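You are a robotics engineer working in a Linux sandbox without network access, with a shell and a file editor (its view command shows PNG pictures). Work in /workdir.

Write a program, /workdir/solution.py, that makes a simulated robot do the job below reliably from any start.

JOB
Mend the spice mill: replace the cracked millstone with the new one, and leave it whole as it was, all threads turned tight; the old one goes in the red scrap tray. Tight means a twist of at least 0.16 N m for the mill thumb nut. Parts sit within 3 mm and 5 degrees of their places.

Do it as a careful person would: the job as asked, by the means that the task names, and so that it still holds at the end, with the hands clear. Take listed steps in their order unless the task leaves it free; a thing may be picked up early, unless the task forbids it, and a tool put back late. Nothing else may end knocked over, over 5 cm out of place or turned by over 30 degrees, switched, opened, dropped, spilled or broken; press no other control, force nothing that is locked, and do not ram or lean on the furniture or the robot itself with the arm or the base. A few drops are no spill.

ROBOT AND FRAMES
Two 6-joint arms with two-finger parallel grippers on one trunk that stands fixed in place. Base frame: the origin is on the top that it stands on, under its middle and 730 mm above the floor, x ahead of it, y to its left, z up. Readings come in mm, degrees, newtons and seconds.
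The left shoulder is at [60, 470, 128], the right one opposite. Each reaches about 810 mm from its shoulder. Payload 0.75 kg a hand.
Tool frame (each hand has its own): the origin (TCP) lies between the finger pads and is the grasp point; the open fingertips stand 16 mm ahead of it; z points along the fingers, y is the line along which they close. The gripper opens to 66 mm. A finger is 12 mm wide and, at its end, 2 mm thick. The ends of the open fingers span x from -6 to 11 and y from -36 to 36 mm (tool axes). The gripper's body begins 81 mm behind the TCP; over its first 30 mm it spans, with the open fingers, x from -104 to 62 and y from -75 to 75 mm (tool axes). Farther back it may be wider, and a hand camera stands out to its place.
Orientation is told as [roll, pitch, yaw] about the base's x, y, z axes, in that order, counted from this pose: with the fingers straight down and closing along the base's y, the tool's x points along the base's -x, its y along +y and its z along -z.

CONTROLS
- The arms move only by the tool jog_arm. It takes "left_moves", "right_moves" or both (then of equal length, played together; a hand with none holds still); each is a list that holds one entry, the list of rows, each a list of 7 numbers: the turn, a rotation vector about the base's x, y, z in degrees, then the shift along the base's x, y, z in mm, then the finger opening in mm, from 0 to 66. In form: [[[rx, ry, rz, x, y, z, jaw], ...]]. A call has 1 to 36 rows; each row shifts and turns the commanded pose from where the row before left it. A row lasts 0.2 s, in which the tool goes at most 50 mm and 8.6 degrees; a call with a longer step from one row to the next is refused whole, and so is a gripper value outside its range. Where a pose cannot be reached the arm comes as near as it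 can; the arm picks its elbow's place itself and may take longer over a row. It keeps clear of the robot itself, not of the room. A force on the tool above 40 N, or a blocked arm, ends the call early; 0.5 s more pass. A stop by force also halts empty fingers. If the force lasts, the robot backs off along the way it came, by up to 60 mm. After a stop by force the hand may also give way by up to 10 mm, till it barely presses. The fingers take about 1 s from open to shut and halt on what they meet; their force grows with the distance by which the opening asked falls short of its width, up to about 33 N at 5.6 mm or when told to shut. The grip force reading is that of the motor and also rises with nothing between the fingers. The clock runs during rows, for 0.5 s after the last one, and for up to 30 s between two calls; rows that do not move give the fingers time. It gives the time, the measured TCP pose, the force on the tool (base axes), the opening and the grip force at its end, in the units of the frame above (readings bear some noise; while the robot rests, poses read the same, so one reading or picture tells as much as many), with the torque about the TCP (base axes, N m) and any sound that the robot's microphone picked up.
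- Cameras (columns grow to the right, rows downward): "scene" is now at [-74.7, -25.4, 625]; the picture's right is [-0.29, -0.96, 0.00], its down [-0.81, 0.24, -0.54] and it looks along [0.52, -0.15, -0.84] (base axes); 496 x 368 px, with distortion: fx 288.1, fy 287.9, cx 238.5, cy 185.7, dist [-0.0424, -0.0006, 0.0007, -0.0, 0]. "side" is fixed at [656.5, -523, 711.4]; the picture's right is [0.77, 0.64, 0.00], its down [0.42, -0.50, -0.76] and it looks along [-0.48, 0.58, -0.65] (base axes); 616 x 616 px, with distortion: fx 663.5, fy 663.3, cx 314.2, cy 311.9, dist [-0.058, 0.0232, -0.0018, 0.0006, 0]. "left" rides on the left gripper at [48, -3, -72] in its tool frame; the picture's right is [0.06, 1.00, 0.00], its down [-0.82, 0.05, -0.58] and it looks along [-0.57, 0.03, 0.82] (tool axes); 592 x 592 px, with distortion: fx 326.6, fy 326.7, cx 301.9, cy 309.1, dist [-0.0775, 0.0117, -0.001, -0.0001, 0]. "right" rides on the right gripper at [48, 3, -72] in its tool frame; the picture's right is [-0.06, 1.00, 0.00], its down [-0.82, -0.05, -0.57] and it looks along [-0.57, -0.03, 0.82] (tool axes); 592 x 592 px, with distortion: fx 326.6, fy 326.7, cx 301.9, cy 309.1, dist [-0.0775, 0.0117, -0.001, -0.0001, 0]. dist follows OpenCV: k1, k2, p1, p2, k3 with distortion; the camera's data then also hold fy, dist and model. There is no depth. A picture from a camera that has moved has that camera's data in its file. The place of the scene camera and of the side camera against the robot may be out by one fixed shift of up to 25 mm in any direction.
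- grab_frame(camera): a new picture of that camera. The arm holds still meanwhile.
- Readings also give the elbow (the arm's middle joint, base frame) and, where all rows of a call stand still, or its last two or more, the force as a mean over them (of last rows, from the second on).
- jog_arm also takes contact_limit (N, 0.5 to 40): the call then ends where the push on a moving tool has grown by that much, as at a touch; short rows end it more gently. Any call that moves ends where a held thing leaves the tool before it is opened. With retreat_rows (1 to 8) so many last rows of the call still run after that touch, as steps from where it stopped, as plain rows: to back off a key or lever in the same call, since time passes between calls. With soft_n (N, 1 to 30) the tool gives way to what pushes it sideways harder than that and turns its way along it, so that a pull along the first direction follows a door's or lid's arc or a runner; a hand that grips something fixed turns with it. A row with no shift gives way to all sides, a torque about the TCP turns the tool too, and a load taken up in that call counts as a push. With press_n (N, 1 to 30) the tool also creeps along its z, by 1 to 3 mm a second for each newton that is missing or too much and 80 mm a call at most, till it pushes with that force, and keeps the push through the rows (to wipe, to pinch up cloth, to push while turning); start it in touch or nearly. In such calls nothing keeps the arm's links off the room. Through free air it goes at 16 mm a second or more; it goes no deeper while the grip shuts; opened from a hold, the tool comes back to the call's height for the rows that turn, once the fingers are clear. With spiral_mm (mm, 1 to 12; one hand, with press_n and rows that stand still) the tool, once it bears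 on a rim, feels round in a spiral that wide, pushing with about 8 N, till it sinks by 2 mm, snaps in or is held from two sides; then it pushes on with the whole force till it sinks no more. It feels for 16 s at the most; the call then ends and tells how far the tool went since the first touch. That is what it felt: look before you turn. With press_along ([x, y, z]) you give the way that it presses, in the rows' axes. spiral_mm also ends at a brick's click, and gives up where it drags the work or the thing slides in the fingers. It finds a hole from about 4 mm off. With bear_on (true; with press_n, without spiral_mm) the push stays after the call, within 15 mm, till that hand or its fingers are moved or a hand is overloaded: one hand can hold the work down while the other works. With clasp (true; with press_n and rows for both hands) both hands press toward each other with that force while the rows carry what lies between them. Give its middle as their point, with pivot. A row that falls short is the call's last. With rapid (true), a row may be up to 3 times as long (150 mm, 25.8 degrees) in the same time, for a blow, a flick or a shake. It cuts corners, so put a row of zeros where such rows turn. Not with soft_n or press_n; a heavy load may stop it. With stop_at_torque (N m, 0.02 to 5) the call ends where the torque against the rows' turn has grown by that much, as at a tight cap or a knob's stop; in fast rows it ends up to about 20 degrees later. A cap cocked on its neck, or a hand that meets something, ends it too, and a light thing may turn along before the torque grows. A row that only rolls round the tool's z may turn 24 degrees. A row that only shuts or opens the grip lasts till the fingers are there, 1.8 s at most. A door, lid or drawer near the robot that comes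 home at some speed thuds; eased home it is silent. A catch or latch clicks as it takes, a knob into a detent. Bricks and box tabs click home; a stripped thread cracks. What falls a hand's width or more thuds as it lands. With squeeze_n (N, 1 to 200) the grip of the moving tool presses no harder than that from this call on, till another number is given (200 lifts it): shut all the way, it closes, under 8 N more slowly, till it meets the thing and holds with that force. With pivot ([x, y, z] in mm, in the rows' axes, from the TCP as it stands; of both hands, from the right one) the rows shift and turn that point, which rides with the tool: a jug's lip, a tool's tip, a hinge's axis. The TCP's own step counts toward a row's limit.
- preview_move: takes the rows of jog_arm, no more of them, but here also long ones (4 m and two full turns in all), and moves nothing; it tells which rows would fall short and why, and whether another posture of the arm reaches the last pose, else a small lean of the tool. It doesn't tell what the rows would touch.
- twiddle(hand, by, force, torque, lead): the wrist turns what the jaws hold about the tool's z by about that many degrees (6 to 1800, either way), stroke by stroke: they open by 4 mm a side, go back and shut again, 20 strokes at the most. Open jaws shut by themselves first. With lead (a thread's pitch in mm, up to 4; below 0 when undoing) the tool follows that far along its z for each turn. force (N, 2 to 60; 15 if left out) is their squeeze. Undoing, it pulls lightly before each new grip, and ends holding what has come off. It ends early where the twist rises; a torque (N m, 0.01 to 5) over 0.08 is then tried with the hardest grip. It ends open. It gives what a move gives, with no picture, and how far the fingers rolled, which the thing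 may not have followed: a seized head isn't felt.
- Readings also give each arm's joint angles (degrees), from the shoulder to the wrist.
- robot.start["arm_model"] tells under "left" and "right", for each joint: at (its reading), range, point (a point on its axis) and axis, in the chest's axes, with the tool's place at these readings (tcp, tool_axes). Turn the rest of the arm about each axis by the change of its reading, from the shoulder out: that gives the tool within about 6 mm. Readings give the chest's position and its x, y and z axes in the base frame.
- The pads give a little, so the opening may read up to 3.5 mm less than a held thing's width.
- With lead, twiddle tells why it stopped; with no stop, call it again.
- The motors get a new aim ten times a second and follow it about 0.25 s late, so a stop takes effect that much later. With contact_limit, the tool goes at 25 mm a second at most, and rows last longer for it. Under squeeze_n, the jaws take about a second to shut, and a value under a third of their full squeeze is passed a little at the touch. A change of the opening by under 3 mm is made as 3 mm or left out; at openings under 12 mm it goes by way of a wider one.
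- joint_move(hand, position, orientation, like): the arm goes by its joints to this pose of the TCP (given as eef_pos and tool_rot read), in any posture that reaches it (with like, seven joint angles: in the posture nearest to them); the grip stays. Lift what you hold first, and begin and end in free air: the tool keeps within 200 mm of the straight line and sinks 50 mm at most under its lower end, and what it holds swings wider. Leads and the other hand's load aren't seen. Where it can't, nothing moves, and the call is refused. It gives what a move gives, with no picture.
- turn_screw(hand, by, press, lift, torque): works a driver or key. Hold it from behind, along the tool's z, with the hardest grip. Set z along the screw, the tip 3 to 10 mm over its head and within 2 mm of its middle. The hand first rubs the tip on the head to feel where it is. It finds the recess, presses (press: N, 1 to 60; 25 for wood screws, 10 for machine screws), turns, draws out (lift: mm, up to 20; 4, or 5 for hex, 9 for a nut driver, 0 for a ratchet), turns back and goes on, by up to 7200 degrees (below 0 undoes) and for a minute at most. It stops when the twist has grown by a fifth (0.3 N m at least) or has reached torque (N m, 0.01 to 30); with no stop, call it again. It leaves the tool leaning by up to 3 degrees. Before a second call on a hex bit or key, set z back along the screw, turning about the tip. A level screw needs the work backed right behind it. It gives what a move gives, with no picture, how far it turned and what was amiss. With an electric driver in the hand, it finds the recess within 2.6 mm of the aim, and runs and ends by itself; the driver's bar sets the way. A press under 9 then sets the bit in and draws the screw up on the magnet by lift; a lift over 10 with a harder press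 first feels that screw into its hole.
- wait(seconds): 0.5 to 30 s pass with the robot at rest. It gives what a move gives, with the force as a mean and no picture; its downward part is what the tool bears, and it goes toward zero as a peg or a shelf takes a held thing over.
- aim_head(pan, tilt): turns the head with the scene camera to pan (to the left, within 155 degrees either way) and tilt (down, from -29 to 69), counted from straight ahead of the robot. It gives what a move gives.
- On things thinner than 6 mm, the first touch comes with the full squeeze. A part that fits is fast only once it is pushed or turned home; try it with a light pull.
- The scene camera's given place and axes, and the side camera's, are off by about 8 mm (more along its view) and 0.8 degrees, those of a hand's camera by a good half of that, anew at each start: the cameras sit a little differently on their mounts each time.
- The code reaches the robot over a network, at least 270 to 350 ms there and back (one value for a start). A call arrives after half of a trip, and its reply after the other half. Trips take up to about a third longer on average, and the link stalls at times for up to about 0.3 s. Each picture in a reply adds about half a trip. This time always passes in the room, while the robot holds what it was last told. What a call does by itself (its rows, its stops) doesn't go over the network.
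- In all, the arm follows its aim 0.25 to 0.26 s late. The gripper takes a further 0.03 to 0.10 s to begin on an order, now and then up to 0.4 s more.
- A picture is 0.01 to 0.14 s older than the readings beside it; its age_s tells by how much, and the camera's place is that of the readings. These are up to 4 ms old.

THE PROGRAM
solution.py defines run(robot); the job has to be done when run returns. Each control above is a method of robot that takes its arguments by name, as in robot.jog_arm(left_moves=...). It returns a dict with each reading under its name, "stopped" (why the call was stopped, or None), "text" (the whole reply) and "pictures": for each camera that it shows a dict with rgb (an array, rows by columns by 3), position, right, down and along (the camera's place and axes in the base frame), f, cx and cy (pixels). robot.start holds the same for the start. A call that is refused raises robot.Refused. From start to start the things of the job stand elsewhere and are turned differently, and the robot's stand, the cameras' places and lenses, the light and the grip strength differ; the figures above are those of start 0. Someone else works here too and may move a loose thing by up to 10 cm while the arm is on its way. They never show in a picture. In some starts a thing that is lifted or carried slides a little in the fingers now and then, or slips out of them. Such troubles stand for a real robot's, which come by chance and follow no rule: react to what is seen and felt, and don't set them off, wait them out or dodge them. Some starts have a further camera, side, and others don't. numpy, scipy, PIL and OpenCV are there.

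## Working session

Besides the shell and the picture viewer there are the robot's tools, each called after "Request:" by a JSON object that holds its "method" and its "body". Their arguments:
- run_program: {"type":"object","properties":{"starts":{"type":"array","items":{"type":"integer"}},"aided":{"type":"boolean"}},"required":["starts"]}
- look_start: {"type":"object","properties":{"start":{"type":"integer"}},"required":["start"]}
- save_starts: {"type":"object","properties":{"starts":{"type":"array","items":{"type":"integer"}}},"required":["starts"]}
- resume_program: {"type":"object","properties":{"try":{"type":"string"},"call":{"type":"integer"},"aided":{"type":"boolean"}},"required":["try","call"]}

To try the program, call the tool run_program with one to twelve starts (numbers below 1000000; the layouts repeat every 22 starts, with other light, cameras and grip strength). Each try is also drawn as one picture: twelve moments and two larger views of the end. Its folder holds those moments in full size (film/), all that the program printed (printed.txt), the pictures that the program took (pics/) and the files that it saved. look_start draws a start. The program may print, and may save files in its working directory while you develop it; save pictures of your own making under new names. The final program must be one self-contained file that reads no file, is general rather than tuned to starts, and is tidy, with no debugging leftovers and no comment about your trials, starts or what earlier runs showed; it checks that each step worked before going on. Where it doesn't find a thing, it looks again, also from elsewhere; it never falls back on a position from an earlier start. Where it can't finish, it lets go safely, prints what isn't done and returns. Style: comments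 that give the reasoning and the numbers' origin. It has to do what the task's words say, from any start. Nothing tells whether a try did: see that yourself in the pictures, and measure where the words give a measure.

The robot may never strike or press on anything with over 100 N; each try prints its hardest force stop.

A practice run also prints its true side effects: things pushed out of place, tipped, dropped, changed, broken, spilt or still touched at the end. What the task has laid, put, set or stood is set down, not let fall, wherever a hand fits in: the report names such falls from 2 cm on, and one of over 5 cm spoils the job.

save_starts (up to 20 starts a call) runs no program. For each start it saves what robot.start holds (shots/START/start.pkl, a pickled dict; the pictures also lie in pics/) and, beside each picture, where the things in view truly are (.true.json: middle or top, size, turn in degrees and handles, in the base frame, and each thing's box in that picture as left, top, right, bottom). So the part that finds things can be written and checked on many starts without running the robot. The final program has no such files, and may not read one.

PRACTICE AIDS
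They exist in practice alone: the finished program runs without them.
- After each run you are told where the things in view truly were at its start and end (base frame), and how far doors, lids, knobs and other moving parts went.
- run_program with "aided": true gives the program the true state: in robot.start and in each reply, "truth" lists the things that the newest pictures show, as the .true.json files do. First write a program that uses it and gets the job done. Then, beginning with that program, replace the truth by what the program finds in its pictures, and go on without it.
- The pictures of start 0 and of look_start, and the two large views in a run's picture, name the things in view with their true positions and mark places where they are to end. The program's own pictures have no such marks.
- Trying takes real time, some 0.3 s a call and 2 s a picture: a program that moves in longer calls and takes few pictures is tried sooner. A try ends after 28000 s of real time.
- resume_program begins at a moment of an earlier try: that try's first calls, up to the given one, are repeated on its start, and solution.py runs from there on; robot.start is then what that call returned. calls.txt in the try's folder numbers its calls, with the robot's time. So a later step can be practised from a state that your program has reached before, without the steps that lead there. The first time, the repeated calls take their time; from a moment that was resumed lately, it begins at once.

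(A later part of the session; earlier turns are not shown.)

```bash
cd /workdir && ls && ls tmp src runs | head -150 && wc -l src/*.py && cat tmp/t_plan.py && cat tmp/x_slip.py && cat tmp/harness.py && cat tmp/mk.py
```

```text
pics
runs
shots
solution.py
src
start0
tmp
runs:
002_start1
003_start10
004_start10
005_start1
005_start10
005_start4
005_start9
006_start1
006_start10
006_start4
007_start10
007_start4
008_start10
009_start10
010_start10
011_start10
011_start4
012_start10
013_start10
014_start10
015_start10
017_start1
017_start10
017_start4
017_start9
018_start0
018_start1
018_start10
018_start2
018_start4
018_start9
019_start0
019_start1
019_start2
019_start3
019_start5
019_start6
019_start8
019_start9
020_start10
020_start11
020_start12
020_start13
020_start14
020_start15
020_start16
020_start17
020_start18
020_start19
020_start4
020_start7
021_start0
021_start1
021_start11
021_start12
021_start13
021_start14
021_start15
021_start2
021_start3
021_start5
021_start7
021_start9
022_start22
022_start23
022_start24
022_start25
022_start26
022_start27
022_start28
022_start29
022_start30
022_start31
022_start32
022_start33
023_start13

src:
a_geom.py
b_shape.py
c_parts.py
d_view.py
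e_hand.py
f_scene.py
g_job.py
h_astray.py
i_job.py

tmp:
a0.txt
a1.txt
anyp.py
ba.out
ba.py
ba2.py
ba3.py
base.py
cal1.pkl
cal1.py
cal2.py
col.py
ctl0.py
dev.py
drops.pkl
drops.py
e1.py
e2.py
e3.py
e4.py
e5.py
fing.py
fr.py
geo1.py
harness.py
ident.py
ident2.py
ident3.py
j1.py
j2.py
j3.py
k1.py
k2.py
kin0.py
m.png
m1.png
m2.png
mk.py
mont.py
names.py
o.sh
p1.py
p2.py
p3.py
pcommon.py
raw.py
replay.py
rp1.py
s1.py
s2.py
s3.py
scenes.png
sides.png
som.py
som_021_start0.pkl
som_021_start1.pkl
som_021_start12.pkl
som_021_start13.pkl
som_021_start14.pkl
som_021_start2.pkl
    99 src/a_geom.py
   178 src/b_shape.py
    71 src/c_parts.py
   183 src/d_view.py
   318 src/e_hand.py
    85 src/f_scene.py
   494 src/g_job.py
   179 src/h_astray.py
   371 src/i_job.py
  1978 total
exec(open('tmp/dev.py').read())
def dbg(*a): print('   ',*a)
def tru(n): return ''
st,T=shot(0)
class R: start=st
j=Job(R); j.hand=h=j.hands[1]; h.expect_mill(upright((176,-84,0),109)); j.tray=upright((186,186,0),89); j.leaflet=np.full(GROUND.shape[:2],999.); j.crank_yaw=0; j.new_stone.at=upright((124,-318,10))
j.fitted=[j.old_stone]
for part,tilt,spin in ((j.sleeve,91,0),(j.crank,90,90),(j.nut,180,0),(j.nut,90,0),(j.hopper,180,0),(j.hood,137,0)):
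  for tw in (0,120,240):
    part.at=part.shape.laid(np.array([290,-230,0.]),tilt,tw,spin); print(part.name,tilt,tw); t=time.time()
    def pick(part,grasp,hover,handle,width):
        g=grasp(part.at); h.load=part; h.grip=inverse(g)@part.at; h.width=h.held_width=width; print('    pick',h.arm.posture(g).round(),'pad z',carry(g,PAD)[2].round(1))
    j.pick_up=pick; j.pick_up_anyhow(part)
    class Z(Exception): pass
    def bring(at): print('    put',h.arm.posture(at@inverse(h.grip)).round(),'tilt',round(tilt_of(at)),'%.1fs'%(time.time()-t)); raise Z
    j.bring=bring; e=j.easiest; j.easiest=lambda *a:e(*a)
    dbg0=dbg
    def dbg(*a): pass
    try: j.set_down_anyhow(np.array([255,-200,0.]))
    except Z: pass
    dbg=dbg0; part.at=np.eye(4)

# practice of the recovery: let parts go on their way, as if they had slipped
def main(r):
    rng=np.random.default_rng(int(abs(r.start['right_eef_pos'][0]*1000+r.start['left_eef_pos'][2]*77)))
    j=Job(r); armed=set(); go=Hand.go
    def slipping(hand,goal,pace=35.0):
        part=hand.load
        if part not in armed or length((goal-hand.at)[:2,3])<100: return go(hand,goal,pace)
        armed.remove(part)
        aims=hand.way_to(raised(goal,hand.sag(goal)),pace)
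        far=np.array([length((hand.arm.forward(a+hand.state[:6])[0]-hand.mill)[:2,3]) for a in aims])
        k=int(rng.choice(np.flatnonzero(far>min(LEAST,far.max()-1))))
        poses=[hand.arm.forward(a)[0] for a in [hand.aim]+aims[:k+2]]
        rows=[[*np.roll(gap_between(a,b),3).tolist(),0.0 if i<k else min(66,hand.width+12)] for i,(a,b) in enumerate(zip(poses,poses[1:]))]
        rows=[[*(np.array(x[:6])/2).tolist(),x[6]] for x in rows for _ in (0,1)] if max(length(np.array(x[:3])) for x in rows)>8.4 or max(length(np.array(x[3:6])) for x in rows)>49 else rows
        for i in range(0,len(rows),36): hand.note(r.jog_arm(**{hand.side+'_moves':[rows[i:i+36]]}))
        hand.note(r.jog_arm(**{hand.side+'_moves':[[[0,0,0,0,0,0,0]]]})); hand.reset_aim()
        dbg('DROP',part.name,far[k])
        raise Trouble('let go on purpose')
    Hand.go=slipping
    j.persist(j.find_things); j.persist(j.note_crank)
    for part in (j.nut,j.crank,j.hopper,j.hood,j.sleeve):
        armed.add(part)
        try: j.persist(j.set_aside,part); dbg('DONE',part.name,tru(part.name))
        except Trouble:
            dbg('GAVE UP',part.name,tru(part.name)); part.lost=False
            if j.hand.load: j.hand.load=None; j.hand.set_jaw(OPEN)
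    j.survey()
LEAST=60


# ---- dev harness ----
import pickle, time, traceback, zlib
np.set_printoptions(suppress=True,precision=1,linewidth=250)
class Log:
    def __init__(s,robot):
        s.r=robot; s.start=robot.start; s.last=robot.start; s.log=[('start',{},robot.start)]; s.Refused=robot.Refused; s.out=open('out.txt','w'); s.n=0; s.truth={t['name']:t for t in robot.start.get('truth',[])}
    def __getattr__(s,n):
        f=getattr(s.r,n)
        def g(**k):
            o=f(**k); s.n+=1
            s.log.append((n,k,{**o,'pictures':{c:{**p,'rgb':cv2.imencode('.png',p['rgb'])[1]} for c,p in o.get('pictures',{}).items()}}))
            if 'left_eef_pos' in o: s.last=o
            if 'truth' in o: s.truth.update({t['name']:t for t in o['truth']})
            if o.get('stopped'): dbg('STOPPED',o['stopped'])
            if 'sound' in o and o['sound']: dbg('SOUND',o['sound'])
            return o
        return g
    def save(s): pickle.dump(s.log,open('log.pkl','wb')); s.out.flush()
LOG=None
def dbg(*a):
    print(f'[{LOG.n} {LOG.last["clock"]:.0f}s]',*[round(float(x),2) if isinstance(x,(float,np.floating)) else x for x in a],file=LOG.out,flush=True)
def fz(h): return np.array(h.reply[h.side+'_wrist_force']).round().astype(int)
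def tru(name):
    t=LOG.truth.get(name)
    return '' if not t else 'T'+str([*[int(x) for x in t.get('centre',t.get('top'))],int(t['yaw']),t.get('tilt')]).replace(' ','')
def run(robot):
    global LOG
    LOG=Log(robot)
    try: main(LOG)
    except Exception: print(traceback.format_exc()[-1200:]); dbg(traceback.format_exc()[-1200:])
    finally: LOG.save()
def main(r): Job(r).run()
import sys,glob
src=''.join(open(f).read() for f in sorted(glob.glob('/workdir/src/[a-y]_*.py')))
open('/workdir/solution.py','w').write(src+open('/workdir/tmp/harness.py').read()+''.join(open(f).read() for f in sys.argv[1:]))
compile(open('/workdir/solution.py').read(),'s','exec')
```

```bash
cd /workdir && cat src/a_geom.py src/b_shape.py src/c_parts.py
```

```text
import itertools

import cv2
import numpy as np
from scipy.optimize import lsq_linear
from scipy.spatial.transform import Rotation

# --------------------------------------------------------------------------
# Geometry.  Millimetres and degrees throughout; a pose is a 4 x 4 matrix.
# --------------------------------------------------------------------------

UP = np.array([0.0, 0.0, 1.0])
FINGERS_DOWN = np.diag([-1.0, 1.0, -1.0])   # the tool at roll = pitch = yaw = 0


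class Trouble(Exception):
    """A step did not work out."""


class OutOfReach(Trouble):
    """The arm would meet a stop or the robot's own body."""


def turn(vector):
    """Rotation matrix of a rotation vector."""
    return cv2.Rodrigues(np.radians(np.asarray(vector, float)))[0]


def turn_vector(matrix):
    return Rotation.from_matrix(matrix[:3, :3]).as_rotvec(degrees=True)


def pose(place=(0, 0, 0), rotation=None):
    matrix = np.eye(4)
    matrix[:3, 3] = place
    if rotation is not None:
        matrix[:3, :3] = rotation
    return matrix


def upright(place, yaw=0.0):
    return pose(place, turn([0, 0, yaw]))


def raised(matrix, height):
    """The pose moved up along the base's z."""
    return pose(height * UP) @ matrix


def flat(matrix):
    """The pose stood upright on the table."""
    return upright(matrix[:3, 3] * [1, 1, 0], yaw_of(matrix))


def inverse(matrix):
    back = matrix[:3, :3].T
    return pose(-back @ matrix[:3, 3], back)


def carry(matrix, points):
    return np.asarray(points, float) @ matrix[:3, :3].T + matrix[:3, 3]


def nudged(matrix, change, pivot):
    """The pose turned by change[3:] about a pivot, then shifted by change[:3]."""
    rotation = turn(change[3:])
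    return pose(pivot - rotation @ pivot + change[:3], rotation) @ matrix


def squared(matrix):
    """The nearest true rotation to a matrix of rounded numbers."""
    left, _, right = np.linalg.svd(matrix)
    return left @ right


def bearing(vector):
    return np.degrees(np.arctan2(vector[1], vector[0]))


def heading(angle):
    return np.array([np.cos(np.radians(angle)), np.sin(np.radians(angle)), 0.0])


def yaw_of(matrix):
    return bearing(matrix[:3, 0])


def tilt_of(matrix):
    return np.degrees(np.arccos(np.clip(matrix[2, 2], -1, 1)))


def wrap(angle, period=360.0):
    return (angle + period / 2) % period - period / 2


def length(vectors):
    return np.linalg.norm(vectors, axis=-1)


# --------------------------------------------------------------------------
# Shapes: where a part is solid, and which edges it shows to a camera.
# --------------------------------------------------------------------------

SKIN = 0.35   # solids are shrunk by this much so that they don't hide their own edges


def line(start, end, spacing=2.5):
    """Points and tangents along a straight edge."""
    start, end = np.array(start, float), np.array(end, float)
    count = max(3, int(length(end - start) / spacing))
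    share = (np.arange(count) + 0.5) / count
    return (start + share[:, None] * (end - start),
            np.tile((end - start) / length(end - start), (count, 1)))


def ring(radius, z, centre=(0, 0)):
    count = int(14 + 1.3 * radius)
    angle = np.arange(count) * 2 * np.pi / count
    cos, sin = np.cos(angle), np.sin(angle)
    return (np.column_stack([centre[0] + radius * cos, centre[1] + radius * sin, np.full(count, z)]),
            np.column_stack([-sin, cos, 0 * angle]))


class Lathe:
    """A turned body.  Its profile is a loop of (radius, z, marks): 'r' marks a
    corner that shows as a ring, 'w' an outer wall from there to the next corner."""

    def __init__(self, profile, centre=(0.0, 0.0)):
        self.profile, self.centre = profile, np.array(centre, float)
        corners = np.array([corner[:2] for corner in profile], float)
        self.low, (self.radius, self.top) = corners[:, 1].min() - 1, corners.max(0)
        cells = (corners - [0, self.low]) * 8
        grid = np.zeros((int(cells[:, 1].max()) + 9, int(cells[:, 0].max()) + 9), np.uint8)
        cv2.fillPoly(grid, [np.round(cells).astype(np.int32)], 1)
        self.grid = cv2.distanceTransform(grid, cv2.DIST_L2, 3) > 8 * SKIN + 1

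    def solid(self, points):
        radius = np.hypot(points[..., 0] - self.centre[0], points[..., 1] - self.centre[1])
        column = np.minimum(radius * 8, self.grid.shape[1] - 1).astype(int)
        row = np.clip((points[..., 2] - self.low) * 8, 0, self.grid.shape[0] - 1).astype(int)
        return self.grid[row, column]

    def gaps(self, points):
        return np.max([length(points[:, :2] - self.centre) - self.radius,
                       points[:, 2] - self.top, self.low - points[:, 2]], 0)

    def edges(self, eye):
        found = []
        away = eye[:2] - self.centre
        for (r0, z0, marks), (r1, z1, _) in zip(self.profile, self.profile[1:] + self.profile[:1]):
            if 'r' in marks:
                found.append(ring(r0, z0, self.centre))
            if 'w' in marks:
                # A cone's outline is where the line of sight grazes it.
                cosine = (r0 + (r1 - r0) * (eye[2] - z0) / (z1 - z0)) / max(length(away), 1e-6)
                for sign in (1, -1) if abs(cosine) < 1 else ():
                    out = heading(bearing(away) + sign * np.degrees(np.arccos(cosine)))[:2]
                    found.append(line([*(self.centre + r0 * out), z0], [*(self.centre + r1 * out), z1]))
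        return found


class Prism:
    """An upright prism on a convex outline (corners counter-clockwise).  Corners
    that are rounded on the real part are left out of the edges by 'trim'."""

    def __init__(self, corners, z0, z1, levels, trim=0.0, spacing=2.5):
        self.corners, self.z0, self.z1 = np.array(corners, float), z0, z1
        ends = np.roll(self.corners, -1, 0)
        along = (ends - self.corners) / length(ends - self.corners)[:, None]
        self.normals = along[:, ::-1] * [1, -1]
        self.offsets = (self.normals * self.corners).sum(1)
        self.lines = [line([*a, z], [*b, z], spacing) for z in levels
                      for a, b in zip(self.corners + trim * along, ends - trim * along)]
        if not trim:
            self.lines += [line([*corner, z0], [*corner, z1], spacing) for corner in self.corners]

    def solid(self, points):
        within = (points[..., 2] > self.z0 + SKIN) & (points[..., 2] < self.z1 - SKIN)
        within[within] = (points[within][:, :2] @ self.normals.T < self.offsets - SKIN).all(-1)
        return within

    def gaps(self, points):
        return np.maximum((points[:, :2] @ self.normals.T - self.offsets).max(1), points[:, 2] - self.z1)

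    def edges(self, eye):
        return self.lines


class Marks:
    """Edges with no body of their own: a hole's mouth, a printed spot."""

    def __init__(self, lines):
        self.lines = lines

    def solid(self, points):
        return np.zeros(points.shape[:-1], bool)

    def gaps(self, points):
        return np.full(len(points), np.inf)

    def edges(self, eye):
        return self.lines


def polygon(sides, across_flats):
    """Corners of a regular polygon that has a flat facing along x."""
    radius = across_flats / 2 / np.cos(np.pi / sides)
    return radius * np.array([heading((k + 0.5) * 360 / sides)[:2] for k in range(sides)])


class Shape:
    """Bodies that move as one, each with its pose in the shape's frame."""

    def __init__(self, bodies, height):
        self.bodies = [body if isinstance(body, tuple) else (body, np.eye(4)) for body in bodies]
        self.height = height

    def solid(self, points):
        return np.any([body.solid(carry(inverse(at), points)) for body, at in self.bodies], 0)

    def gaps(self, points):
        """About how far the points are from the shape, with turned bodies taken as full cylinders."""
        return np.min([body.gaps(carry(inverse(at), points)) for body, at in self.bodies], 0)

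    def edges(self, eye):
        return [(carry(at, points), tangents @ at[:3, :3].T) for body, at in self.bodies
                for points, tangents in body.edges(carry(inverse(at), eye))]

    def foot(self, at):
        """The point under the shape's middle at the height of its lowest edge."""
        points = carry(at, np.vstack([points for points, _ in self.edges(1000 * UP)]))
        return np.r_[(points.min(0) + points.max(0))[:2] / 2, points[:, 2].min()]

    def laid(self, place, tilt, towards, spin=0):
        """The pose in which it rests on a place with its top tilted towards a bearing."""
        at = pose(rotation=turn(tilt * heading(towards + 90)) @ turn((towards + spin) * UP))
        return pose(place - self.foot(at)) @ at


class Fingers:
    """Both fingers in the tool frame.  The corners were triangulated from hand
    camera pictures at several openings: the tip, 16 mm ahead of the TCP, spans
    x = -1.5 to 8.4; the inner face recedes by 1 in 10 and the back by 4.4 in 10."""

    height = 0.0

    def __init__(self, opening):
        self.half = opening / 2

    def solid(self, points):
        x, y, back = points[..., 0], abs(points[..., 1]) - self.half, 16 - points[..., 2]
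        bulge = np.clip(back - 38, 0, 12) * 1.2
        return ((back > -0.7) & (back < 75) & (y > 0.1 * back - 0.7) & (y < 2.2 + 0.46 * back + bulge)
                & (x > -2.3 - 0.37 * back) & (x < 9.2 + 0.2 * back + bulge))

    def edges(self, eye):
        edges = [line([7.0, 0, 16], [0.0, 0, 16], 1.0),
                 line([-2.25, 0.11, 13.9], [-25.8, 6.7, -50], 3.0),
                 line([8.7, 2.08, 14.3], [16.45, 19.5, -25], 2.0)]
        return [((points + [0, self.half, 0]) * [1, sign, 1], tangents * [1, sign, 1])
                for sign in (1, -1) for points, tangents in edges]

    def hull(self):
        """Points along the fingers' four long edges."""
        return np.array([(x, sign * (self.half + y), 16 - back) for back in (0, 4, 10, 18, 28, 40, 55, 70)
                         for x in (-1.5 - 0.37 * back, 8.4 + 0.2 * back)
                         for y in (0.1 * back, 2 + 0.46 * back) for sign in (1, -1)])


# Points round the rest of the gripper, from the task's figures: the fingers' rail, the mount
# that stands out on one side, the camera on the other, and the wrist behind them.
GRIPPER = np.array([*itertools.product((-30, 0, 30), (-75, -45, 45, 75), (-81, -111)),
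                    *itertools.product((-104, -80, -55), (-30, 0, 30), (-81, -111)),
                    *itertools.product((40, 62), (-12, 12), (-70,)),
                    *itertools.product((-35, 35), (-35, 35), (-160, -210))], float)


# --------------------------------------------------------------------------
# The parts.  Sizes come from fitting these models to hand camera pictures
# taken from all round.  Each origin is the middle of the part's underside.
# --------------------------------------------------------------------------

def hexagon(z0, z1, across_flats=15.1):
    return Prism(polygon(6, across_flats), z0, z1, (z0, z1), spacing=1.5)


# A square plinth with the fixed bed stone and the spindle.
BASE = Shape([Prism(polygon(4, 132), 0, 30.2, (0, 30.2), trim=10, spacing=6),
              Prism(polygon(4, 126.3), 30, 33.6, (33.6,), trim=10, spacing=6),
              Lathe([(0, 33, ''), (45.2, 33.6, 'rw'), (45.2, 49.6, 'r'), (43.2, 52, 'r'), (3.95, 52, 'w'),
                     (3.95, 150, 'w'), (3.95, 162, ''), (3, 162.9, 'r'), (0, 162.9, '')])], 163)
STONE = Shape([Lathe([(4.4, 0, ''), (42, 0, 'rw'), (42, 18.1, 'r'), (40, 20.4, 'r'), (13, 20.4, 'rw'),
                      (13, 33, 'r'), (4.4, 33, '')]),
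               hexagon(33, 41.1),
               Marks([ring(4.4, 41.1)] + [ring(3.1, 20.4, 17.1 * heading(60 * k)) for k in range(6)])], 41)
SLEEVE = Shape([Lathe([(4.5, 0, ''), (12.4, 0, 'rw'), (12.4, 8.8, 'r'), (10.05, 9.5, 'w'), (10.05, 54.4, 'r'),
                       (4.5, 54.4, '')]),
                hexagon(54.4, 65.7), Marks([ring(4.5, 65.7)])], 66)
HOOD = Shape([Lathe([(46.2, 0, 'r'), (49.8, 0, ''), (49.8, 2.1, 'r'), (47.9, 2.2, 'w'), (47.9, 41.3, 'r'),
                     (46.2, 44.9, 'rw'), (23, 54.5, 'rw'), (23, 67.5, 'r'), (20.9, 67.5, 'r'), (20.9, 53, 'r'),
                     (40, 36, '')])], 68)
HOPPER = Shape([Lathe([(16.3, 0, 'r'), (19, 0, 'rw'), (19, 10, ''), (23.1, 10, 'w'), (28.7, 17.8, 'rw'),
                       (28.7, 36.2, 'r'), (26.6, 36.2, 'r'), (26.6, 20.5, 'r'), (16.3, 11.4, 'r')])], 36)
# The crank's arm runs along its x, from the hub with the six-sided hole to the knob.
CRANK = Shape([Lathe([(9.3, 0, ''), (13.05, 0, 'rw'), (13.05, 12, 'r'), (9.3, 12, '')]),
               Marks(Prism(polygon(6, 15.6), 12, 12, (12,), trim=0.3, spacing=1.5).lines),
               Prism([(10, -6.9), (76, -6.9), (76, 6.9), (10, 6.9)], 0, 4, ()),
               Marks([line((14, y, 4), (58, y, 4)) for y in (-6.9, 6.9)]),
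               Lathe([(0, 4, ''), (6, 9, ''), (10, 17, 'w'), (10, 31.5, 'rw'), (5, 37, 'r'), (0, 37, '')], (66, 0))],
              12)
NUT = Shape([Lathe([(4.25, 0, ''), (10.8, 0, 'rw'), (10.8, 4.5, ''), (14.9, 4.5, 'rw'), (14.9, 13.5, ''),
                    (14.2, 14.8, 'r'), (4.25, 14.8, 'r')])], 15)
TRAY = Shape([Prism(polygon(4, 2) * [76, 66], 0, 12, (0,), trim=16, spacing=5),
              Prism(polygon(4, 2) * [79, 69], 12, 30, (30,), trim=16, spacing=5)], 30)

# Things that are only kept clear of: the tray's walls, the robot's post and the foot of an arm.
WALLS = Shape([Prism(polygon(4, 2) * size + sign * np.array(middle), 0, 30, ())
               for size, middle in (((79, 3), (0, 66)), ((3, 69), (76, 0))) for sign in (1, -1)], 30)
POST = Shape([Lathe([(0, 0, ''), (radius, 0, ''), (radius, top, ''), (0, top, '')])
              for radius, top in ((56, 70), (28, 600))], 600)
FOOT = Shape([Lathe([(0, 0, ''), (radius, 0, ''), (radius, top, ''), (0, top, '')])
              for radius, top in ((105, 22), (55, 200))], 200)

SPINDLE_TOP = 163.0
TRAY_FLOOR = 4.0


class Part:
    """A loose part, how it is handled, and what is known about it.

    radius  half its greatest width
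    seat    height of its underside on the mill
    hold    height on the part at which the pads take it
    width   its width there
    squeeze the grip in N: all there is for metal and stone, less for the thin hopper
    tight   heights of its underside at which it has to pass a close fit
    period  the turn after which it fits again (None for round parts)
    rests   the ways it can lie when it has fallen over: its tilt, and its turn about its own axis"""

    def __init__(self, name, shape, radius, seat, hold, width, squeeze, tight, period=None, rests=()):
        self.name, self.shape, self.radius, self.seat, self.hold = name, shape, radius, seat, hold
        self.width, self.squeeze, self.tight, self.period, self.rests = width, squeeze, tight, period, rests
        self.at = np.eye(4)             # where it was last seen off the mill
        self.on_mill = pose(seat * UP)  # its pose in the mill's frame
        self.hand = None                # the hand that has set it aside
        self.lost = False               # whether it has to be looked for, and perhaps stood up again
        self.awkward = False            # whether it lies where it cannot be taken in the usual way
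        self.tried = []                 # poses of the tool in which picking it up has failed
```

```bash
cd /workdir && cat src/d_view.py src/e_hand.py
```

```text
# --------------------------------------------------------------------------
# Pictures, and fitting a shape's edges to them.
# --------------------------------------------------------------------------

class Fit:
    """A pose found in a picture.  'support' is the share of the edge points that
    should be in sight and do lie on an edge, 'spread' the covariance of the pose."""

    def __init__(self, at, support=0.0, count=0, score=0.0, spread=None):
        self.at, self.support, self.count, self.score, self.spread = at, support, count, score, spread


class View:
    """One picture with its camera.  'at' is the camera's pose (x right, y down,
    z ahead) and 'blinds' lists the (shape, pose) pairs that may hide things."""

    def __init__(self, picture):
        self.rgb = np.ascontiguousarray(picture['rgb'][..., :3])
        self.size = np.array(self.rgb.shape[1::-1])
        self.focal = np.array([picture['f'], picture.get('fy', picture['f'])], float)
        self.middle = np.array([picture['cx'], picture['cy']], float)
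        self.lens = np.array(picture.get('dist', np.zeros(5)), float)
        self.at = pose(picture['position'],
                       squared(np.column_stack([picture[axis] for axis in ('right', 'down', 'along')])))
        self.blinds = []
        # The square root gives edges in the shade a weight like that of lit ones.
        self.tone = cv2.GaussianBlur(16 * np.sqrt(self.rgb.astype(np.float32) + 4), (0, 0), 0.7)
        self.ridges = {}

    def project(self, points):
        local = (np.asarray(points, float) - self.at[:3, 3]) @ self.at[:3, :3]
        depth = np.maximum(local[..., 2], 1.0)
        x, y = local[..., 0] / depth, local[..., 1] / depth
        r2 = np.minimum(x * x + y * y, 3.0)
        k1, k2, p1, p2, k3 = self.lens
        gain = 1 + r2 * (k1 + r2 * (k2 + r2 * k3))
        return np.stack([x * gain + 2 * p1 * x * y + p2 * (r2 + 2 * x * x),
                         y * gain + 2 * p2 * x * y + p1 * (r2 + 2 * y * y)], -1) * self.focal + self.middle

    def holds(self, pixels, margin=0):
        return ((pixels >= margin) & (pixels <= self.size - 1 - margin)).all(-1)

    def in_sight(self, points, blinds):
        """Which points lie in the picture with no solid between them and the lens."""
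        seen = self.holds(self.project(points), 5)
        towards = self.at[:3, 3] - points
        far = length(towards)
        # Fine steps near the point, where its own part hides it; coarser ones beyond.
        steps = np.cumsum(np.linspace(0.6, 3.4, 130))
        for shape, at in blinds:
            ids = np.flatnonzero(seen)
            share = np.minimum(steps / far[ids, None], 0.9)
            path = points[ids, None] + share[..., None] * towards[ids, None]
            seen[ids] = ~shape.solid(carry(inverse(at), path)).any(1)
        return seen

    def outline(self, shape, at, blinds=()):
        """The shape's edge points in sight, in its own frame, with their tangents."""
        edges = shape.edges(carry(inverse(at), self.at[:3, 3]))
        points, tangents = (np.vstack(part) for part in zip(*edges))
        own = [] if isinstance(shape, Fingers) else [(shape, at)]
        seen = self.in_sight(carry(at, points), own + list(blinds) + self.blinds)
        return points[seen], tangents[seen]

    def across(self, points, tangents, at):
        """Pixels of edge points, and unit normals of the edges there."""
        pixels = self.project(carry(at, points))
        along = self.project(carry(at, points + 0.1 * tangents)) - pixels
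        return pixels, along[:, ::-1] * [1, -1] / (length(along)[:, None] + 1e-9)

    def steps_across(self, pixels, normals, reach):
        """Offsets and weights of the four clearest colour steps along each normal."""
        offsets = np.arange(-reach - 1, reach + 1.01, 0.5)
        probes = pixels[:, None] + offsets[:, None] * normals[:, None]
        along = (normals[:, ::-1] * [1, -1])[:, None]
        profile = sum(cv2.remap(self.tone, (probes + k * along).astype(np.float32), None, cv2.INTER_LINEAR,
                                borderMode=cv2.BORDER_REPLICATE) for k in (-1.5, -0.5, 0.5, 1.5)) / 4
        slope = length(profile[:, 2:] - profile[:, :-2])
        before, here, after = slope[:, :-2], slope[:, 1:-1], slope[:, 2:]
        peaks = np.where((here >= after) & (here > before), here, 0)
        exact = offsets[2:-2] + 0.25 * (before - after) / np.minimum(before - 2 * here + after, -1e-6)
        best = np.argsort(-peaks, 1)[:, :4]
        strength = np.take_along_axis(peaks, best, 1)
        # Grain stays under a slope of about 2.5 a pixel; from 14 on a step is beyond doubt.
        weight = np.sqrt(np.clip((strength - 2.5) / 11.5, 0, 1))
        return np.where(strength > 0, np.take_along_axis(exact, best, 1), 0), weight

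    def ridge_maps(self, slack):
        """Edge strength for eight directions, each edge widened by 'slack' pixels."""
        if slack not in self.ridges:
            soft = cv2.GaussianBlur(self.tone, (0, 0), 1.0)
            dx, dy = cv2.Sobel(soft, -1, 1, 0) / 8, cv2.Sobel(soft, -1, 0, 1) / 8
            slopes = np.array([length(dx * np.float32(c) + dy * np.float32(s))
                               for c, s, _ in (heading(22.5 * k) for k in range(8))])
            clear = np.sqrt(np.clip((slopes - 1.5) / 9, 0, 1)) * (slopes / (slopes.max(0) + 1e-6)) ** 8
            disc = cv2.getStructuringElement(cv2.MORPH_ELLIPSE, (2 * slack + 1,) * 2)
            self.ridges[slack] = np.array([cv2.blur(cv2.dilate(layer, disc), (slack + 1 | 1,) * 2)
                                           for layer in clear])
        return self.ridges[slack]

    def sweep(self, shape, guess, shifts, blinds=(), slack=2, keep=4):
        """Coarse search: the best few distinct poses among the guess's shifts."""
        points, tangents = self.outline(shape, guess, blinds)
        if len(points) < 10:
            return [(0.0, guess)]
        points, tangents = (part[::len(points) // 250 + 1] for part in (points, tangents))
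        normals = self.across(points, tangents, guess)[1]
        layer = np.round(np.degrees(np.arctan2(normals[:, 1], normals[:, 0])) / 22.5).astype(int) % 8
        pixels = np.round(self.project(carry(guess, points) + shifts[:, None])).astype(int)
        inside = self.holds(pixels)
        pixels = np.clip(pixels, 0, self.size - 1)
        scores = (self.ridge_maps(slack)[layer, pixels[..., 1], pixels[..., 0]] * inside).mean(1)
        found = []
        for _ in range(keep):
            best = scores.argmax()
            if scores[best] <= 0:
                break
            found.append((scores[best], pose(shifts[best]) @ guess))
            scores[abs(pixels[:, ::10] - pixels[best, ::10]).max(-1).mean(1) < 2 * slack + 1] = 0
        return found or [(0.0, guess)]

    def refine(self, shape, start, prior, doubt, blinds=(), reaches=(7, 4, 2.5)):
        """Pull the shape's edges onto the picture's.  'doubt' gives the standard
        deviations of the prior pose: three shifts, three turns about its middle."""
        at, stiffness = start, np.diag(1 / np.asarray(doubt, float) ** 2)
        middle = shape.height / 2 * UP
        for stage, reach in enumerate(reaches):
            if stage != 1:
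                points, tangents = self.outline(shape, at, blinds)
            if len(points) < 10:
                return Fit(start)
            anchors, normals = self.across(points, tangents, at)
            offsets, weights = self.steps_across(anchors, normals, reach)
            rows = np.arange(len(points))
            for width in reach * np.array([0.6, 0.45, 0.33, 0.27]):
                world, pivot = carry(at, points), carry(at, middle)
                pixels = self.project(world)
                gaps = offsets - ((pixels - anchors) * normals).sum(1)[:, None]
                belief = weights * np.exp(-0.5 * (gaps / width) ** 2)
                choice = belief.argmax(1)
                gap, belief = gaps[rows, choice], belief[rows, choice]
                moves = [np.broadcast_to(axis, world.shape) for axis in np.eye(3)]
                moves += [np.cross(np.radians(axis), world - pivot) for axis in np.eye(3)]
                slopes = np.column_stack([((self.project(world + 0.05 * move) - pixels) * normals).sum(1) / 0.05
                                          for move in moves])
                # Neighbouring points share their errors, so each counts as if good to 1.5 px.
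                weighted = slopes.T * belief / 1.5 ** 2
                strayed = np.r_[pivot - carry(prior, middle), turn_vector(at @ inverse(prior))]
                firmness = weighted @ slopes + stiffness
                at = nudged(at, np.linalg.solve(firmness, weighted @ gap - stiffness @ strayed), pivot)
        support = np.mean((abs(gap) < 1.0) & (belief > 0.15))
        penalty = 0.5 * strayed @ stiffness @ strayed
        return Fit(at, support, len(points), (belief.sum() - penalty) / (len(points) + 10), np.linalg.inv(firmness))

    def starts(self, shape, guesses, within, blinds, tries):
        """The likeliest poses up to 'within' mm sideways of these guesses."""
        # Steps of about three pixels, coarser (with wider edges) for a wide search.
        pixel = length(carry(guesses[0], shape.height / 2 * UP) - self.at[:3, 3]) / self.focal[0]
        slack = int(np.clip(within / pixel / 25, 2, 5))
        ticks = np.arange(0, within + 1e-6, 1.4 * slack * pixel)
        ticks = np.r_[-ticks[:0:-1], ticks]
        shifts = np.array([(x, y, 0) for x in ticks for y in ticks])
        starts = [start for guess in guesses for start in self.sweep(shape, guess, shifts, blinds, slack, min(tries, 5))]
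        return [at for _, at in sorted(starts, key=lambda start: -start[0])[:tries]]

    def find(self, shape, prior, doubt, within, yaws=(0,), blinds=(), tries=3):
        """Search sideways and over some yaws, then refine."""
        starts = self.starts(shape, [prior @ upright((0, 0, 0), yaw) for yaw in yaws], within, blinds, tries)
        return max((self.refine(shape, start, prior, doubt, blinds) for start in starts), key=lambda fit: fit.score)

    def settle(self, shape, fit, prior, doubt, pivot, blinds=()):
        """Rings look much alike when a part is tilted and shifted together, so a fit
        can stick there.  Jog it about a point of the part for as long as that helps."""
        for size in (1.0, 1.0, 0.5, 0.5):
            point, before = carry(fit.at, pivot), fit
            sight = (point - self.at[:3, 3]) / length(point - self.at[:3, 3])
            jogs = np.array([[*(4 * sight), 0, 0, 0], [0, 0, 0, *(5 * self.at[:3, 0])],
                             [0, 0, 0, *(5 * np.cross(self.at[:3, 0], UP))]])
            fit = max([fit] + [self.refine(shape, nudged(fit.at, size * jog, point), prior, doubt, blinds, (10, 5, 2.5))
                               for jog in (*jogs, *-jogs)], key=lambda other: other.score)
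            if fit.score < before.score + 0.01 and fit.support > 0.6:
                break
        return fit


# --------------------------------------------------------------------------
# Arms.  The joints truly stand some degrees off their readings, so each hand
# learns these offsets, and its camera's seat, from its own pictures.
# --------------------------------------------------------------------------

OPEN = 66.0


def gap_between(start, end, point=(0, 0, 0)):
    """Shift of a point that rides with the pose, and the turn, from start to end."""
    return np.r_[carry(end, point) - carry(start, point), turn_vector(end[:3, :3] @ start[:3, :3].T)]


def eased(rows):
    """Shares of a move that starts and ends softly and at its fastest would take so many rows."""
    count = int(1.6 * rows) + 1
    return (1 - np.cos(np.pi * np.arange(1, count + 1) / count)) / 2


class Arm:
    """One arm's kinematics, from the robot's own model."""

    MOVING = [0, 1, 3, 4, 5, 6]   # waist, shoulder, elbow, forearm, wrist, roll

    def __init__(self, start, side):
        model = start['arm_model'][side]
        chest = pose(start['chest position'], squared(np.transpose(start['chest axes'])))
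        zero, points, axes = (np.array(model[key], float)[self.MOVING] for key in ('at', 'point', 'axis'))
        # The left arm is the right one's mirror image; here both count their turns alike.
        self.sense = np.where([1, 0, 0, 1, 0, 1], np.sign(axes[0, 2]), 1)
        self.zero, self.range = zero * self.sense, np.array(model['range'], float)[self.MOVING]
        self.points = carry(chest, points)
        self.axes = axes @ chest[:3, :3].T * (self.sense / length(axes))[:, None]
        self.tool = chest @ pose(model['tcp'], squared(np.transpose(model['tool_axes'])))
        self.shoulder = self.points[1]

    def forward(self, joints, point=(0, 0, 0)):
        """The tool's pose, and how a point of the tool moves with each joint."""
        at, points, axes = np.eye(4), [], []
        for place, axis, angle in zip(self.points, self.axes, joints - self.zero):
            points.append(carry(at, place))
            axes.append(at[:3, :3] @ axis)
            rotation = turn(axis * angle)
            at = at @ pose(place - rotation @ place, rotation)
        at = at @ self.tool
        return at, np.vstack([np.radians(np.cross(axes, carry(at, point) - points)).T, np.transpose(axes)])

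    def solve(self, goal, joints):
        for _ in range(25):
            at, slopes = self.forward(joints)
            step = np.linalg.solve(slopes.T @ slopes + 1e-4 * np.eye(6), slopes.T @ gap_between(at, goal))
            joints = joints + step / max(1.0, abs(step).max() / 25)
            if abs(step).max() < 1e-3:
                break
        return joints

    def posture(self, goal):
        """The elbow-up posture for a pose with the fingers more or less down."""
        waist = bearing(carry(goal, [0, 0, -200]) - self.shoulder)   # the wrist is 200 mm behind the TCP
        joints = self.solve(goal, np.array([waist, 15, 70, 0, 95, wrap(waist - bearing(-goal[:3, 0]))]))
        return np.r_[joints[:5], wrap(joints[5])]

    def stretch(self, goal):
        """From the shoulder to the wrist; the arm is straight at 605 mm."""
        return length(carry(goal, [0, 0, -200]) - self.shoulder)

    def reaches(self, goal):
        """Whether a pose leaves each joint 10 degrees from its stops, and the wrist bent."""
        joints = self.posture(goal)
        return (self.stretch(goal) < 588 and abs(gap_between(self.forward(joints)[0], goal)).max() < 0.5
                and joints[4] > 15 and (abs(joints - self.range.mean(1)) < np.ptp(self.range, axis=1) / 2 - 10).all())

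    def stance(self, place, point, lean=0.0, roll=0.0):
        """The pose that brings a point of the tool to a place, with the fingers
        down but leaning away from the shoulder, and the last joint at 'roll'."""
        outwards = bearing(place - self.shoulder)
        rotation = turn(-lean * heading(outwards + 90)) @ turn((outwards - roll) * UP) @ FINGERS_DOWN
        return pose(place - rotation @ point, rotation)

    def lean_for(self, places, point):
        """The least lean that keeps the elbow bent, and the wrist off its stop at 126 degrees, at all these places."""
        for lean in range(0, 45, 5):
            goals = [self.stance(place, point, lean) for place in places]
            if all(self.stretch(goal) < 575 and self.posture(goal)[4] < 116 for goal in goals):
                return lean
        return 45


class Hand:
    """An arm with its gripper and camera.  Poses are true ones, as far as known.

    A Kalman filter holds six joint offsets, the camera's shift and turn on its
    mount, and the mill's x, y and yaw, the one landmark that every look shares."""

    # Twice the spread that the task states: degrees for the joints, then mm and degrees.
    DOUBT = np.array([1.0, 1.2, 1.2, 2.5, 3.0, 2.5, 6, 6, 6, 0.5, 0.5, 0.5, 40, 40, 20])
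    # A joint that reverses stands still for about 1.4 times this much of its command.
    SLACK = np.array([0.2, 0.9, 0.6, 0, 0.5, 0])

    def __init__(self, robot, side):
        self.robot, self.side, self.arm = robot, side, Arm(robot.start, side)
        self.state, self.spread = np.zeros(15), np.diag(self.DOUBT ** 2)
        self.joints = self.arm.zero
        self.note(robot.start)
        self.aim = self.seen_from = self.joints
        self.mount = inverse(self.arm.forward(self.joints)[0]) @ View(robot.start['pictures'][side]).at
        self.goal = self.at            # where the last move was to end
        self.jaw = OPEN                # the opening asked for
        self.load = None               # the part that is held
        self.grip = None               # its pose in the tool frame
        self.handle = None             # its point between the pads
        self.held_width = None         # the opening with which it is held
        self.trained = False           # whether the offsets have been learnt
        self.scene_shift = np.zeros(3) # from the scene camera's places to this hand's
        self.course = np.zeros(6)      # the way each joint last ran
        self.adrift = True             # whether the command is only roughly known

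    def note(self, reply):
        self.reply = reply
        rotation = Rotation.from_euler('xyz', reply[self.side + '_tool_rot'], degrees=True).as_matrix()
        self.joints = self.arm.solve(pose(reply[self.side + '_eef_pos'], rotation @ FINGERS_DOWN),
                                     np.array(reply[self.side + '_joint angles'])[Arm.MOVING] * self.arm.sense)
        self.width = reply[self.side + '_width']
        self.force = np.array(reply[self.side + '_wrist_force'])
        self.twist = float(np.dot(reply[self.side + '_wrist_torque'], (rotation @ FINGERS_DOWN)[:, 2]))
        return reply

    def tool_for(self, state):
        return self.arm.forward(self.joints + state[:6])[0]

    def camera_for(self, state):
        return self.tool_for(state) @ nudged(self.mount, state[6:12], self.mount[:3, 3])

    @staticmethod
    def mill_for(state):
        return upright([*state[12:14], 0], state[14])

    @property
    def at(self):
        return self.tool_for(self.state)

    @property
    def mill(self):
        return self.mill_for(self.state)

    def expect_mill(self, at):
        """Forget where the mill stood and start again from this guess."""
        self.state[12:] = *at[:2, 3], yaw_of(at)
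        self.spread[12:, :] = self.spread[:, 12:] = 0
        self.spread[12:, 12:] = np.diag(self.DOUBT[12:] ** 2)

    def loosen(self, by):
        """The mill may have been nudged by about this many mm and half as many degrees."""
        self.spread[12:, 12:] += np.diag(np.square([by, by, by / 2]))

    def look(self):
        view = View(self.robot.grab_frame(camera=self.side)['pictures'][self.side])
        # The joints creep on a little after a move; the picture's pose is the newer reading.
        self.joints = self.arm.solve(view.at @ inverse(self.mount), self.joints)
        view.at = self.camera_for(self.state)
        view.blinds = [(Fingers(self.width + (2 if self.load else 0)), self.at)]
        return view

    def learn(self, view, shape, fit, expected, floor):
        """Update the filter with a fit whose pose should be expected(state).
        'floor' is the error of the fit that its spread does not show."""
        # The offsets change with posture: about 0.1 degree for each 10 of travel.
        travel = min(length((self.joints - self.seen_from)[:5]), 30)
        self.spread[:6, :6] += np.eye(6) * (0.02 + 0.006 * travel) ** 2
        self.seen_from = self.joints
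        seen, middle = inverse(view.at) @ fit.at, shape.height / 2 * UP

        def misfit(state):
            return gap_between(self.camera_for(state) @ seen, expected(state), middle)

        state = self.state
        for _ in range(3):
            miss = misfit(state)
            slopes = np.column_stack([(misfit(state + 0.01 * step) - miss) / 0.01 for step in np.eye(15)])
            gain = self.spread @ slopes.T @ np.linalg.inv(
                slopes @ self.spread @ slopes.T + fit.spread + np.diag(np.square(floor)))
            state = self.state - gain @ (miss + slopes @ (self.state - state))
        self.state, self.spread = state, (np.eye(15) - gain @ slopes) @ self.spread
        camera = self.camera_for(state)
        view.blinds = [(blind, camera @ inverse(view.at) @ at) for blind, at in view.blinds]
        view.at, fit.at = camera, camera @ seen

    def reset_aim(self):
        """Rows only tell steps; a move by joints gives the command a known value."""
        self.aim, self.adrift = self.joints, False
        self.note(self.robot.joint_move(hand=self.side, position=self.reply[self.side + '_eef_pos'],
                                        orientation=self.reply[self.side + '_tool_rot'],
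                                        like=self.reply[self.side + '_joint angles']))

    def play(self, aims, **options):
        """Command these postures, one a row, with the present opening."""
        poses, lag = [self.arm.forward(self.aim)[0]], self.aim - self.joints
        for aim in aims:
            step = aim - self.aim
            self.course = np.where(abs(step) > 0.03, np.sign(step), self.course)
            # A row may go 50 mm and 8.6 degrees, or 24 degrees if it only rolls.
            gap = gap_between(poses[-1], self.arm.forward(aim)[0])
            count = int(max(length(gap[:3]) / 47, length(gap[3:]) / (8.2 if step[:5].any() else 23))) + 1
            poses += [self.arm.forward(self.aim + step * (k + 1) / count)[0] for k in range(count)]
            self.aim = aim
        rows = [[*np.roll(gap_between(a, b), 3).tolist(), float(self.jaw)] for a, b in zip(poses, poses[1:])]
        for first in range(0, len(rows), 36):
            self.note(self.robot.jog_arm(**{self.side + '_moves': [rows[first:first + 36]]}, **options))
            if self.reply['stopped']:
                self.aim = self.joints   # a stop sets the command to the measured pose
                raise Trouble(self.reply['stopped'])
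            if self.load and self.width < self.held_width - 2.5:
                raise Trouble(f'the {self.load.name} has slipped')
            if 'out of reach' in self.reply['text']:
                # The robot has changed the command to one that it can reach.
                self.aim, self.adrift = self.joints + lag, True
                raise OutOfReach('the arm does not reach there')

    def sag(self, at):
        """The hand hangs 11 mm below its command at a reach of 470 mm, and that
        grows with the square of the reach."""
        return length((at[:3, 3] - self.arm.shoulder)[:2]) ** 2 / 20000

    def go(self, goal, pace=35.0):
        """A straight move through free air, eased at both ends, of at most 'pace' mm a row.
        Where the robot bends the way to keep clear of itself, the move goes on from there."""
        self.goal = goal
        for _ in range(3):
            if self.adrift:
                self.reset_aim()
            try:
                return self.play(self.way_to(raised(goal, self.sag(goal)), pace))
            except OutOfReach:
                dbg(' SHORT', gap_between(self.at, goal))
        if length((self.at - goal)[:3, 3]) > 30:
            raise OutOfReach('the arm does not reach there')
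        self.reset_aim()

    def way_to(self, goal, pace):
        first, last = self.aim + self.state[:6], self.arm.posture(goal)
        start = self.arm.forward(first)[0]
        sweep = max(length(gap_between(start, goal)[3:]), abs(last[5] - last[0] - first[5] + first[0]))
        aims = []
        for share in eased(max(length(goal[:3, 3] - start[:3, 3]) / pace, sweep / 7.5)):
            # The turn is blended by joints, so that the roll never passes its stop.
            joints = first + share * (last - first)
            place = start[:3, 3] + share * (goal[:3, 3] - start[:3, 3])
            aims.append(self.arm.solve(pose(place, self.arm.forward(joints)[0][:3, :3]), joints) - self.state[:6])
        return aims

    def roll(self, angle, pace=22.0, **options):
        """Turn the last joint alone; above zero is clockwise as seen from above."""
        self.play([self.aim + [0, 0, 0, 0, 0, share * angle] for share in eased(abs(angle) / pace)], **options)

    def step(self, goal, point=(0, 0, 0), gain=0.5, reverse=False):
        """One fine step, which also makes up a share of the last one's error.  The
        joints stick and slip by about 0.6 mm, so a gain near 1 would set them swinging.
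        Turning a heavy joint back upsets the hand by a millimetre or two, so it keeps
        on the way it last ran unless the move itself leads back or it is far off."""
        at, slopes = self.arm.forward(self.joints + self.state[:6], point)
        onward = gap_between(self.goal, goal, point)
        lacking, leading = (np.linalg.solve(slopes, gap) * self.course for gap in (gap_between(at, goal, point), onward))
        turning = lacking < -self.SLACK * np.where(reverse | (leading < -0.02), 0.4, 1.2)
        bound = np.where(turning, -self.course, self.course) * self.SLACK
        wanted = onward + gain * gap_between(at, self.goal, point)
        weights = 1 / np.array([0.25, 0.25, 0.5, 0.3, 0.3, 0.3])
        change = lsq_linear(slopes * weights[:, None], wanted * weights,
                            (np.where(bound > 0, 0, -8), np.where(bound < 0, 0, 8))).x
        rows, self.goal = int(length(slopes[:3] @ change) / 4) + 1, goal
        self.play([self.aim + bound * turning + change * (row + 1) / rows for row in range(rows)])

    def descend(self, goal, point, along=UP):
        """Bring the open fingers down in fine steps.  They may touch just short of the goal."""
        height, free = gap_between(goal, self.goal, point)[:3] @ along, min(self.force[2], 3)
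        for left in (*np.linspace(height, 5, int(max(height - 1, 5) / 5.5) + 1)[1:], 2.5, 0):
            self.step(pose(left * along) @ goal, point)
            behind = gap_between(self.goal, self.at, point)[2]
            if behind > 7 or (behind > 0.3 and self.force[2] > free + 8):
                self.shove([[0, 0, 1.5 + behind, 0, 0, 0]])
                if left + behind > 5:
                    raise Trouble('the fingers have met something')
                return

    def rise(self, height, point=(0, 0, 0)):
        """Straight up: short steps while the joints reverse, then longer ones.  Their
        slack lets the hand lag by 8 mm; the heaviest part pulls with 8 N, the mill with 15."""
        start, risen = self.at, 0.0
        self.goal = start
        for stride in (3, 3, 4, 5, 7, *[11] * int(height / 10)):
            if risen < height:
                risen = min(height, risen + stride)
                self.step(raised(start, risen), point, reverse=True)
                dbg(' rise', risen, gap_between(self.goal, self.at, point), fz(self))
                if self.goal[2, 3] - self.at[2, 3] > (5 if self.force[2] < -13 else 18):
                    raise Trouble('the hand is held back')

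    def shove(self, changes, point=(0, 0, 0)):
        """Move the command alone, by each of these changes from where it is now."""
        command, aims = self.arm.forward(self.aim + self.state[:6])[0], [self.aim + self.state[:6]]
        for change in np.array(changes, float):
            aims.append(self.arm.solve(nudged(command, change, carry(command, point)), aims[-1]))
        self.play(np.array(aims[1:]) - self.state[:6])

    @property
    def hang(self):
        """How far the hand is below its command."""
        return self.arm.forward(self.aim)[0][2, 3] - self.arm.forward(self.joints)[0][2, 3]

    def aside(self, goal, share):
        """The pose drawn back towards the shoulder and round the waist."""
        outwards = bearing(goal[:3, 3] - self.arm.shoulder)
        return pose(share * (0.8 * heading(outwards + 90) - heading(outwards))) @ goal

    def set_jaw(self, opening, **options):
        self.jaw = float(np.clip(opening, 0, OPEN))
        self.play([self.aim], **options)
```

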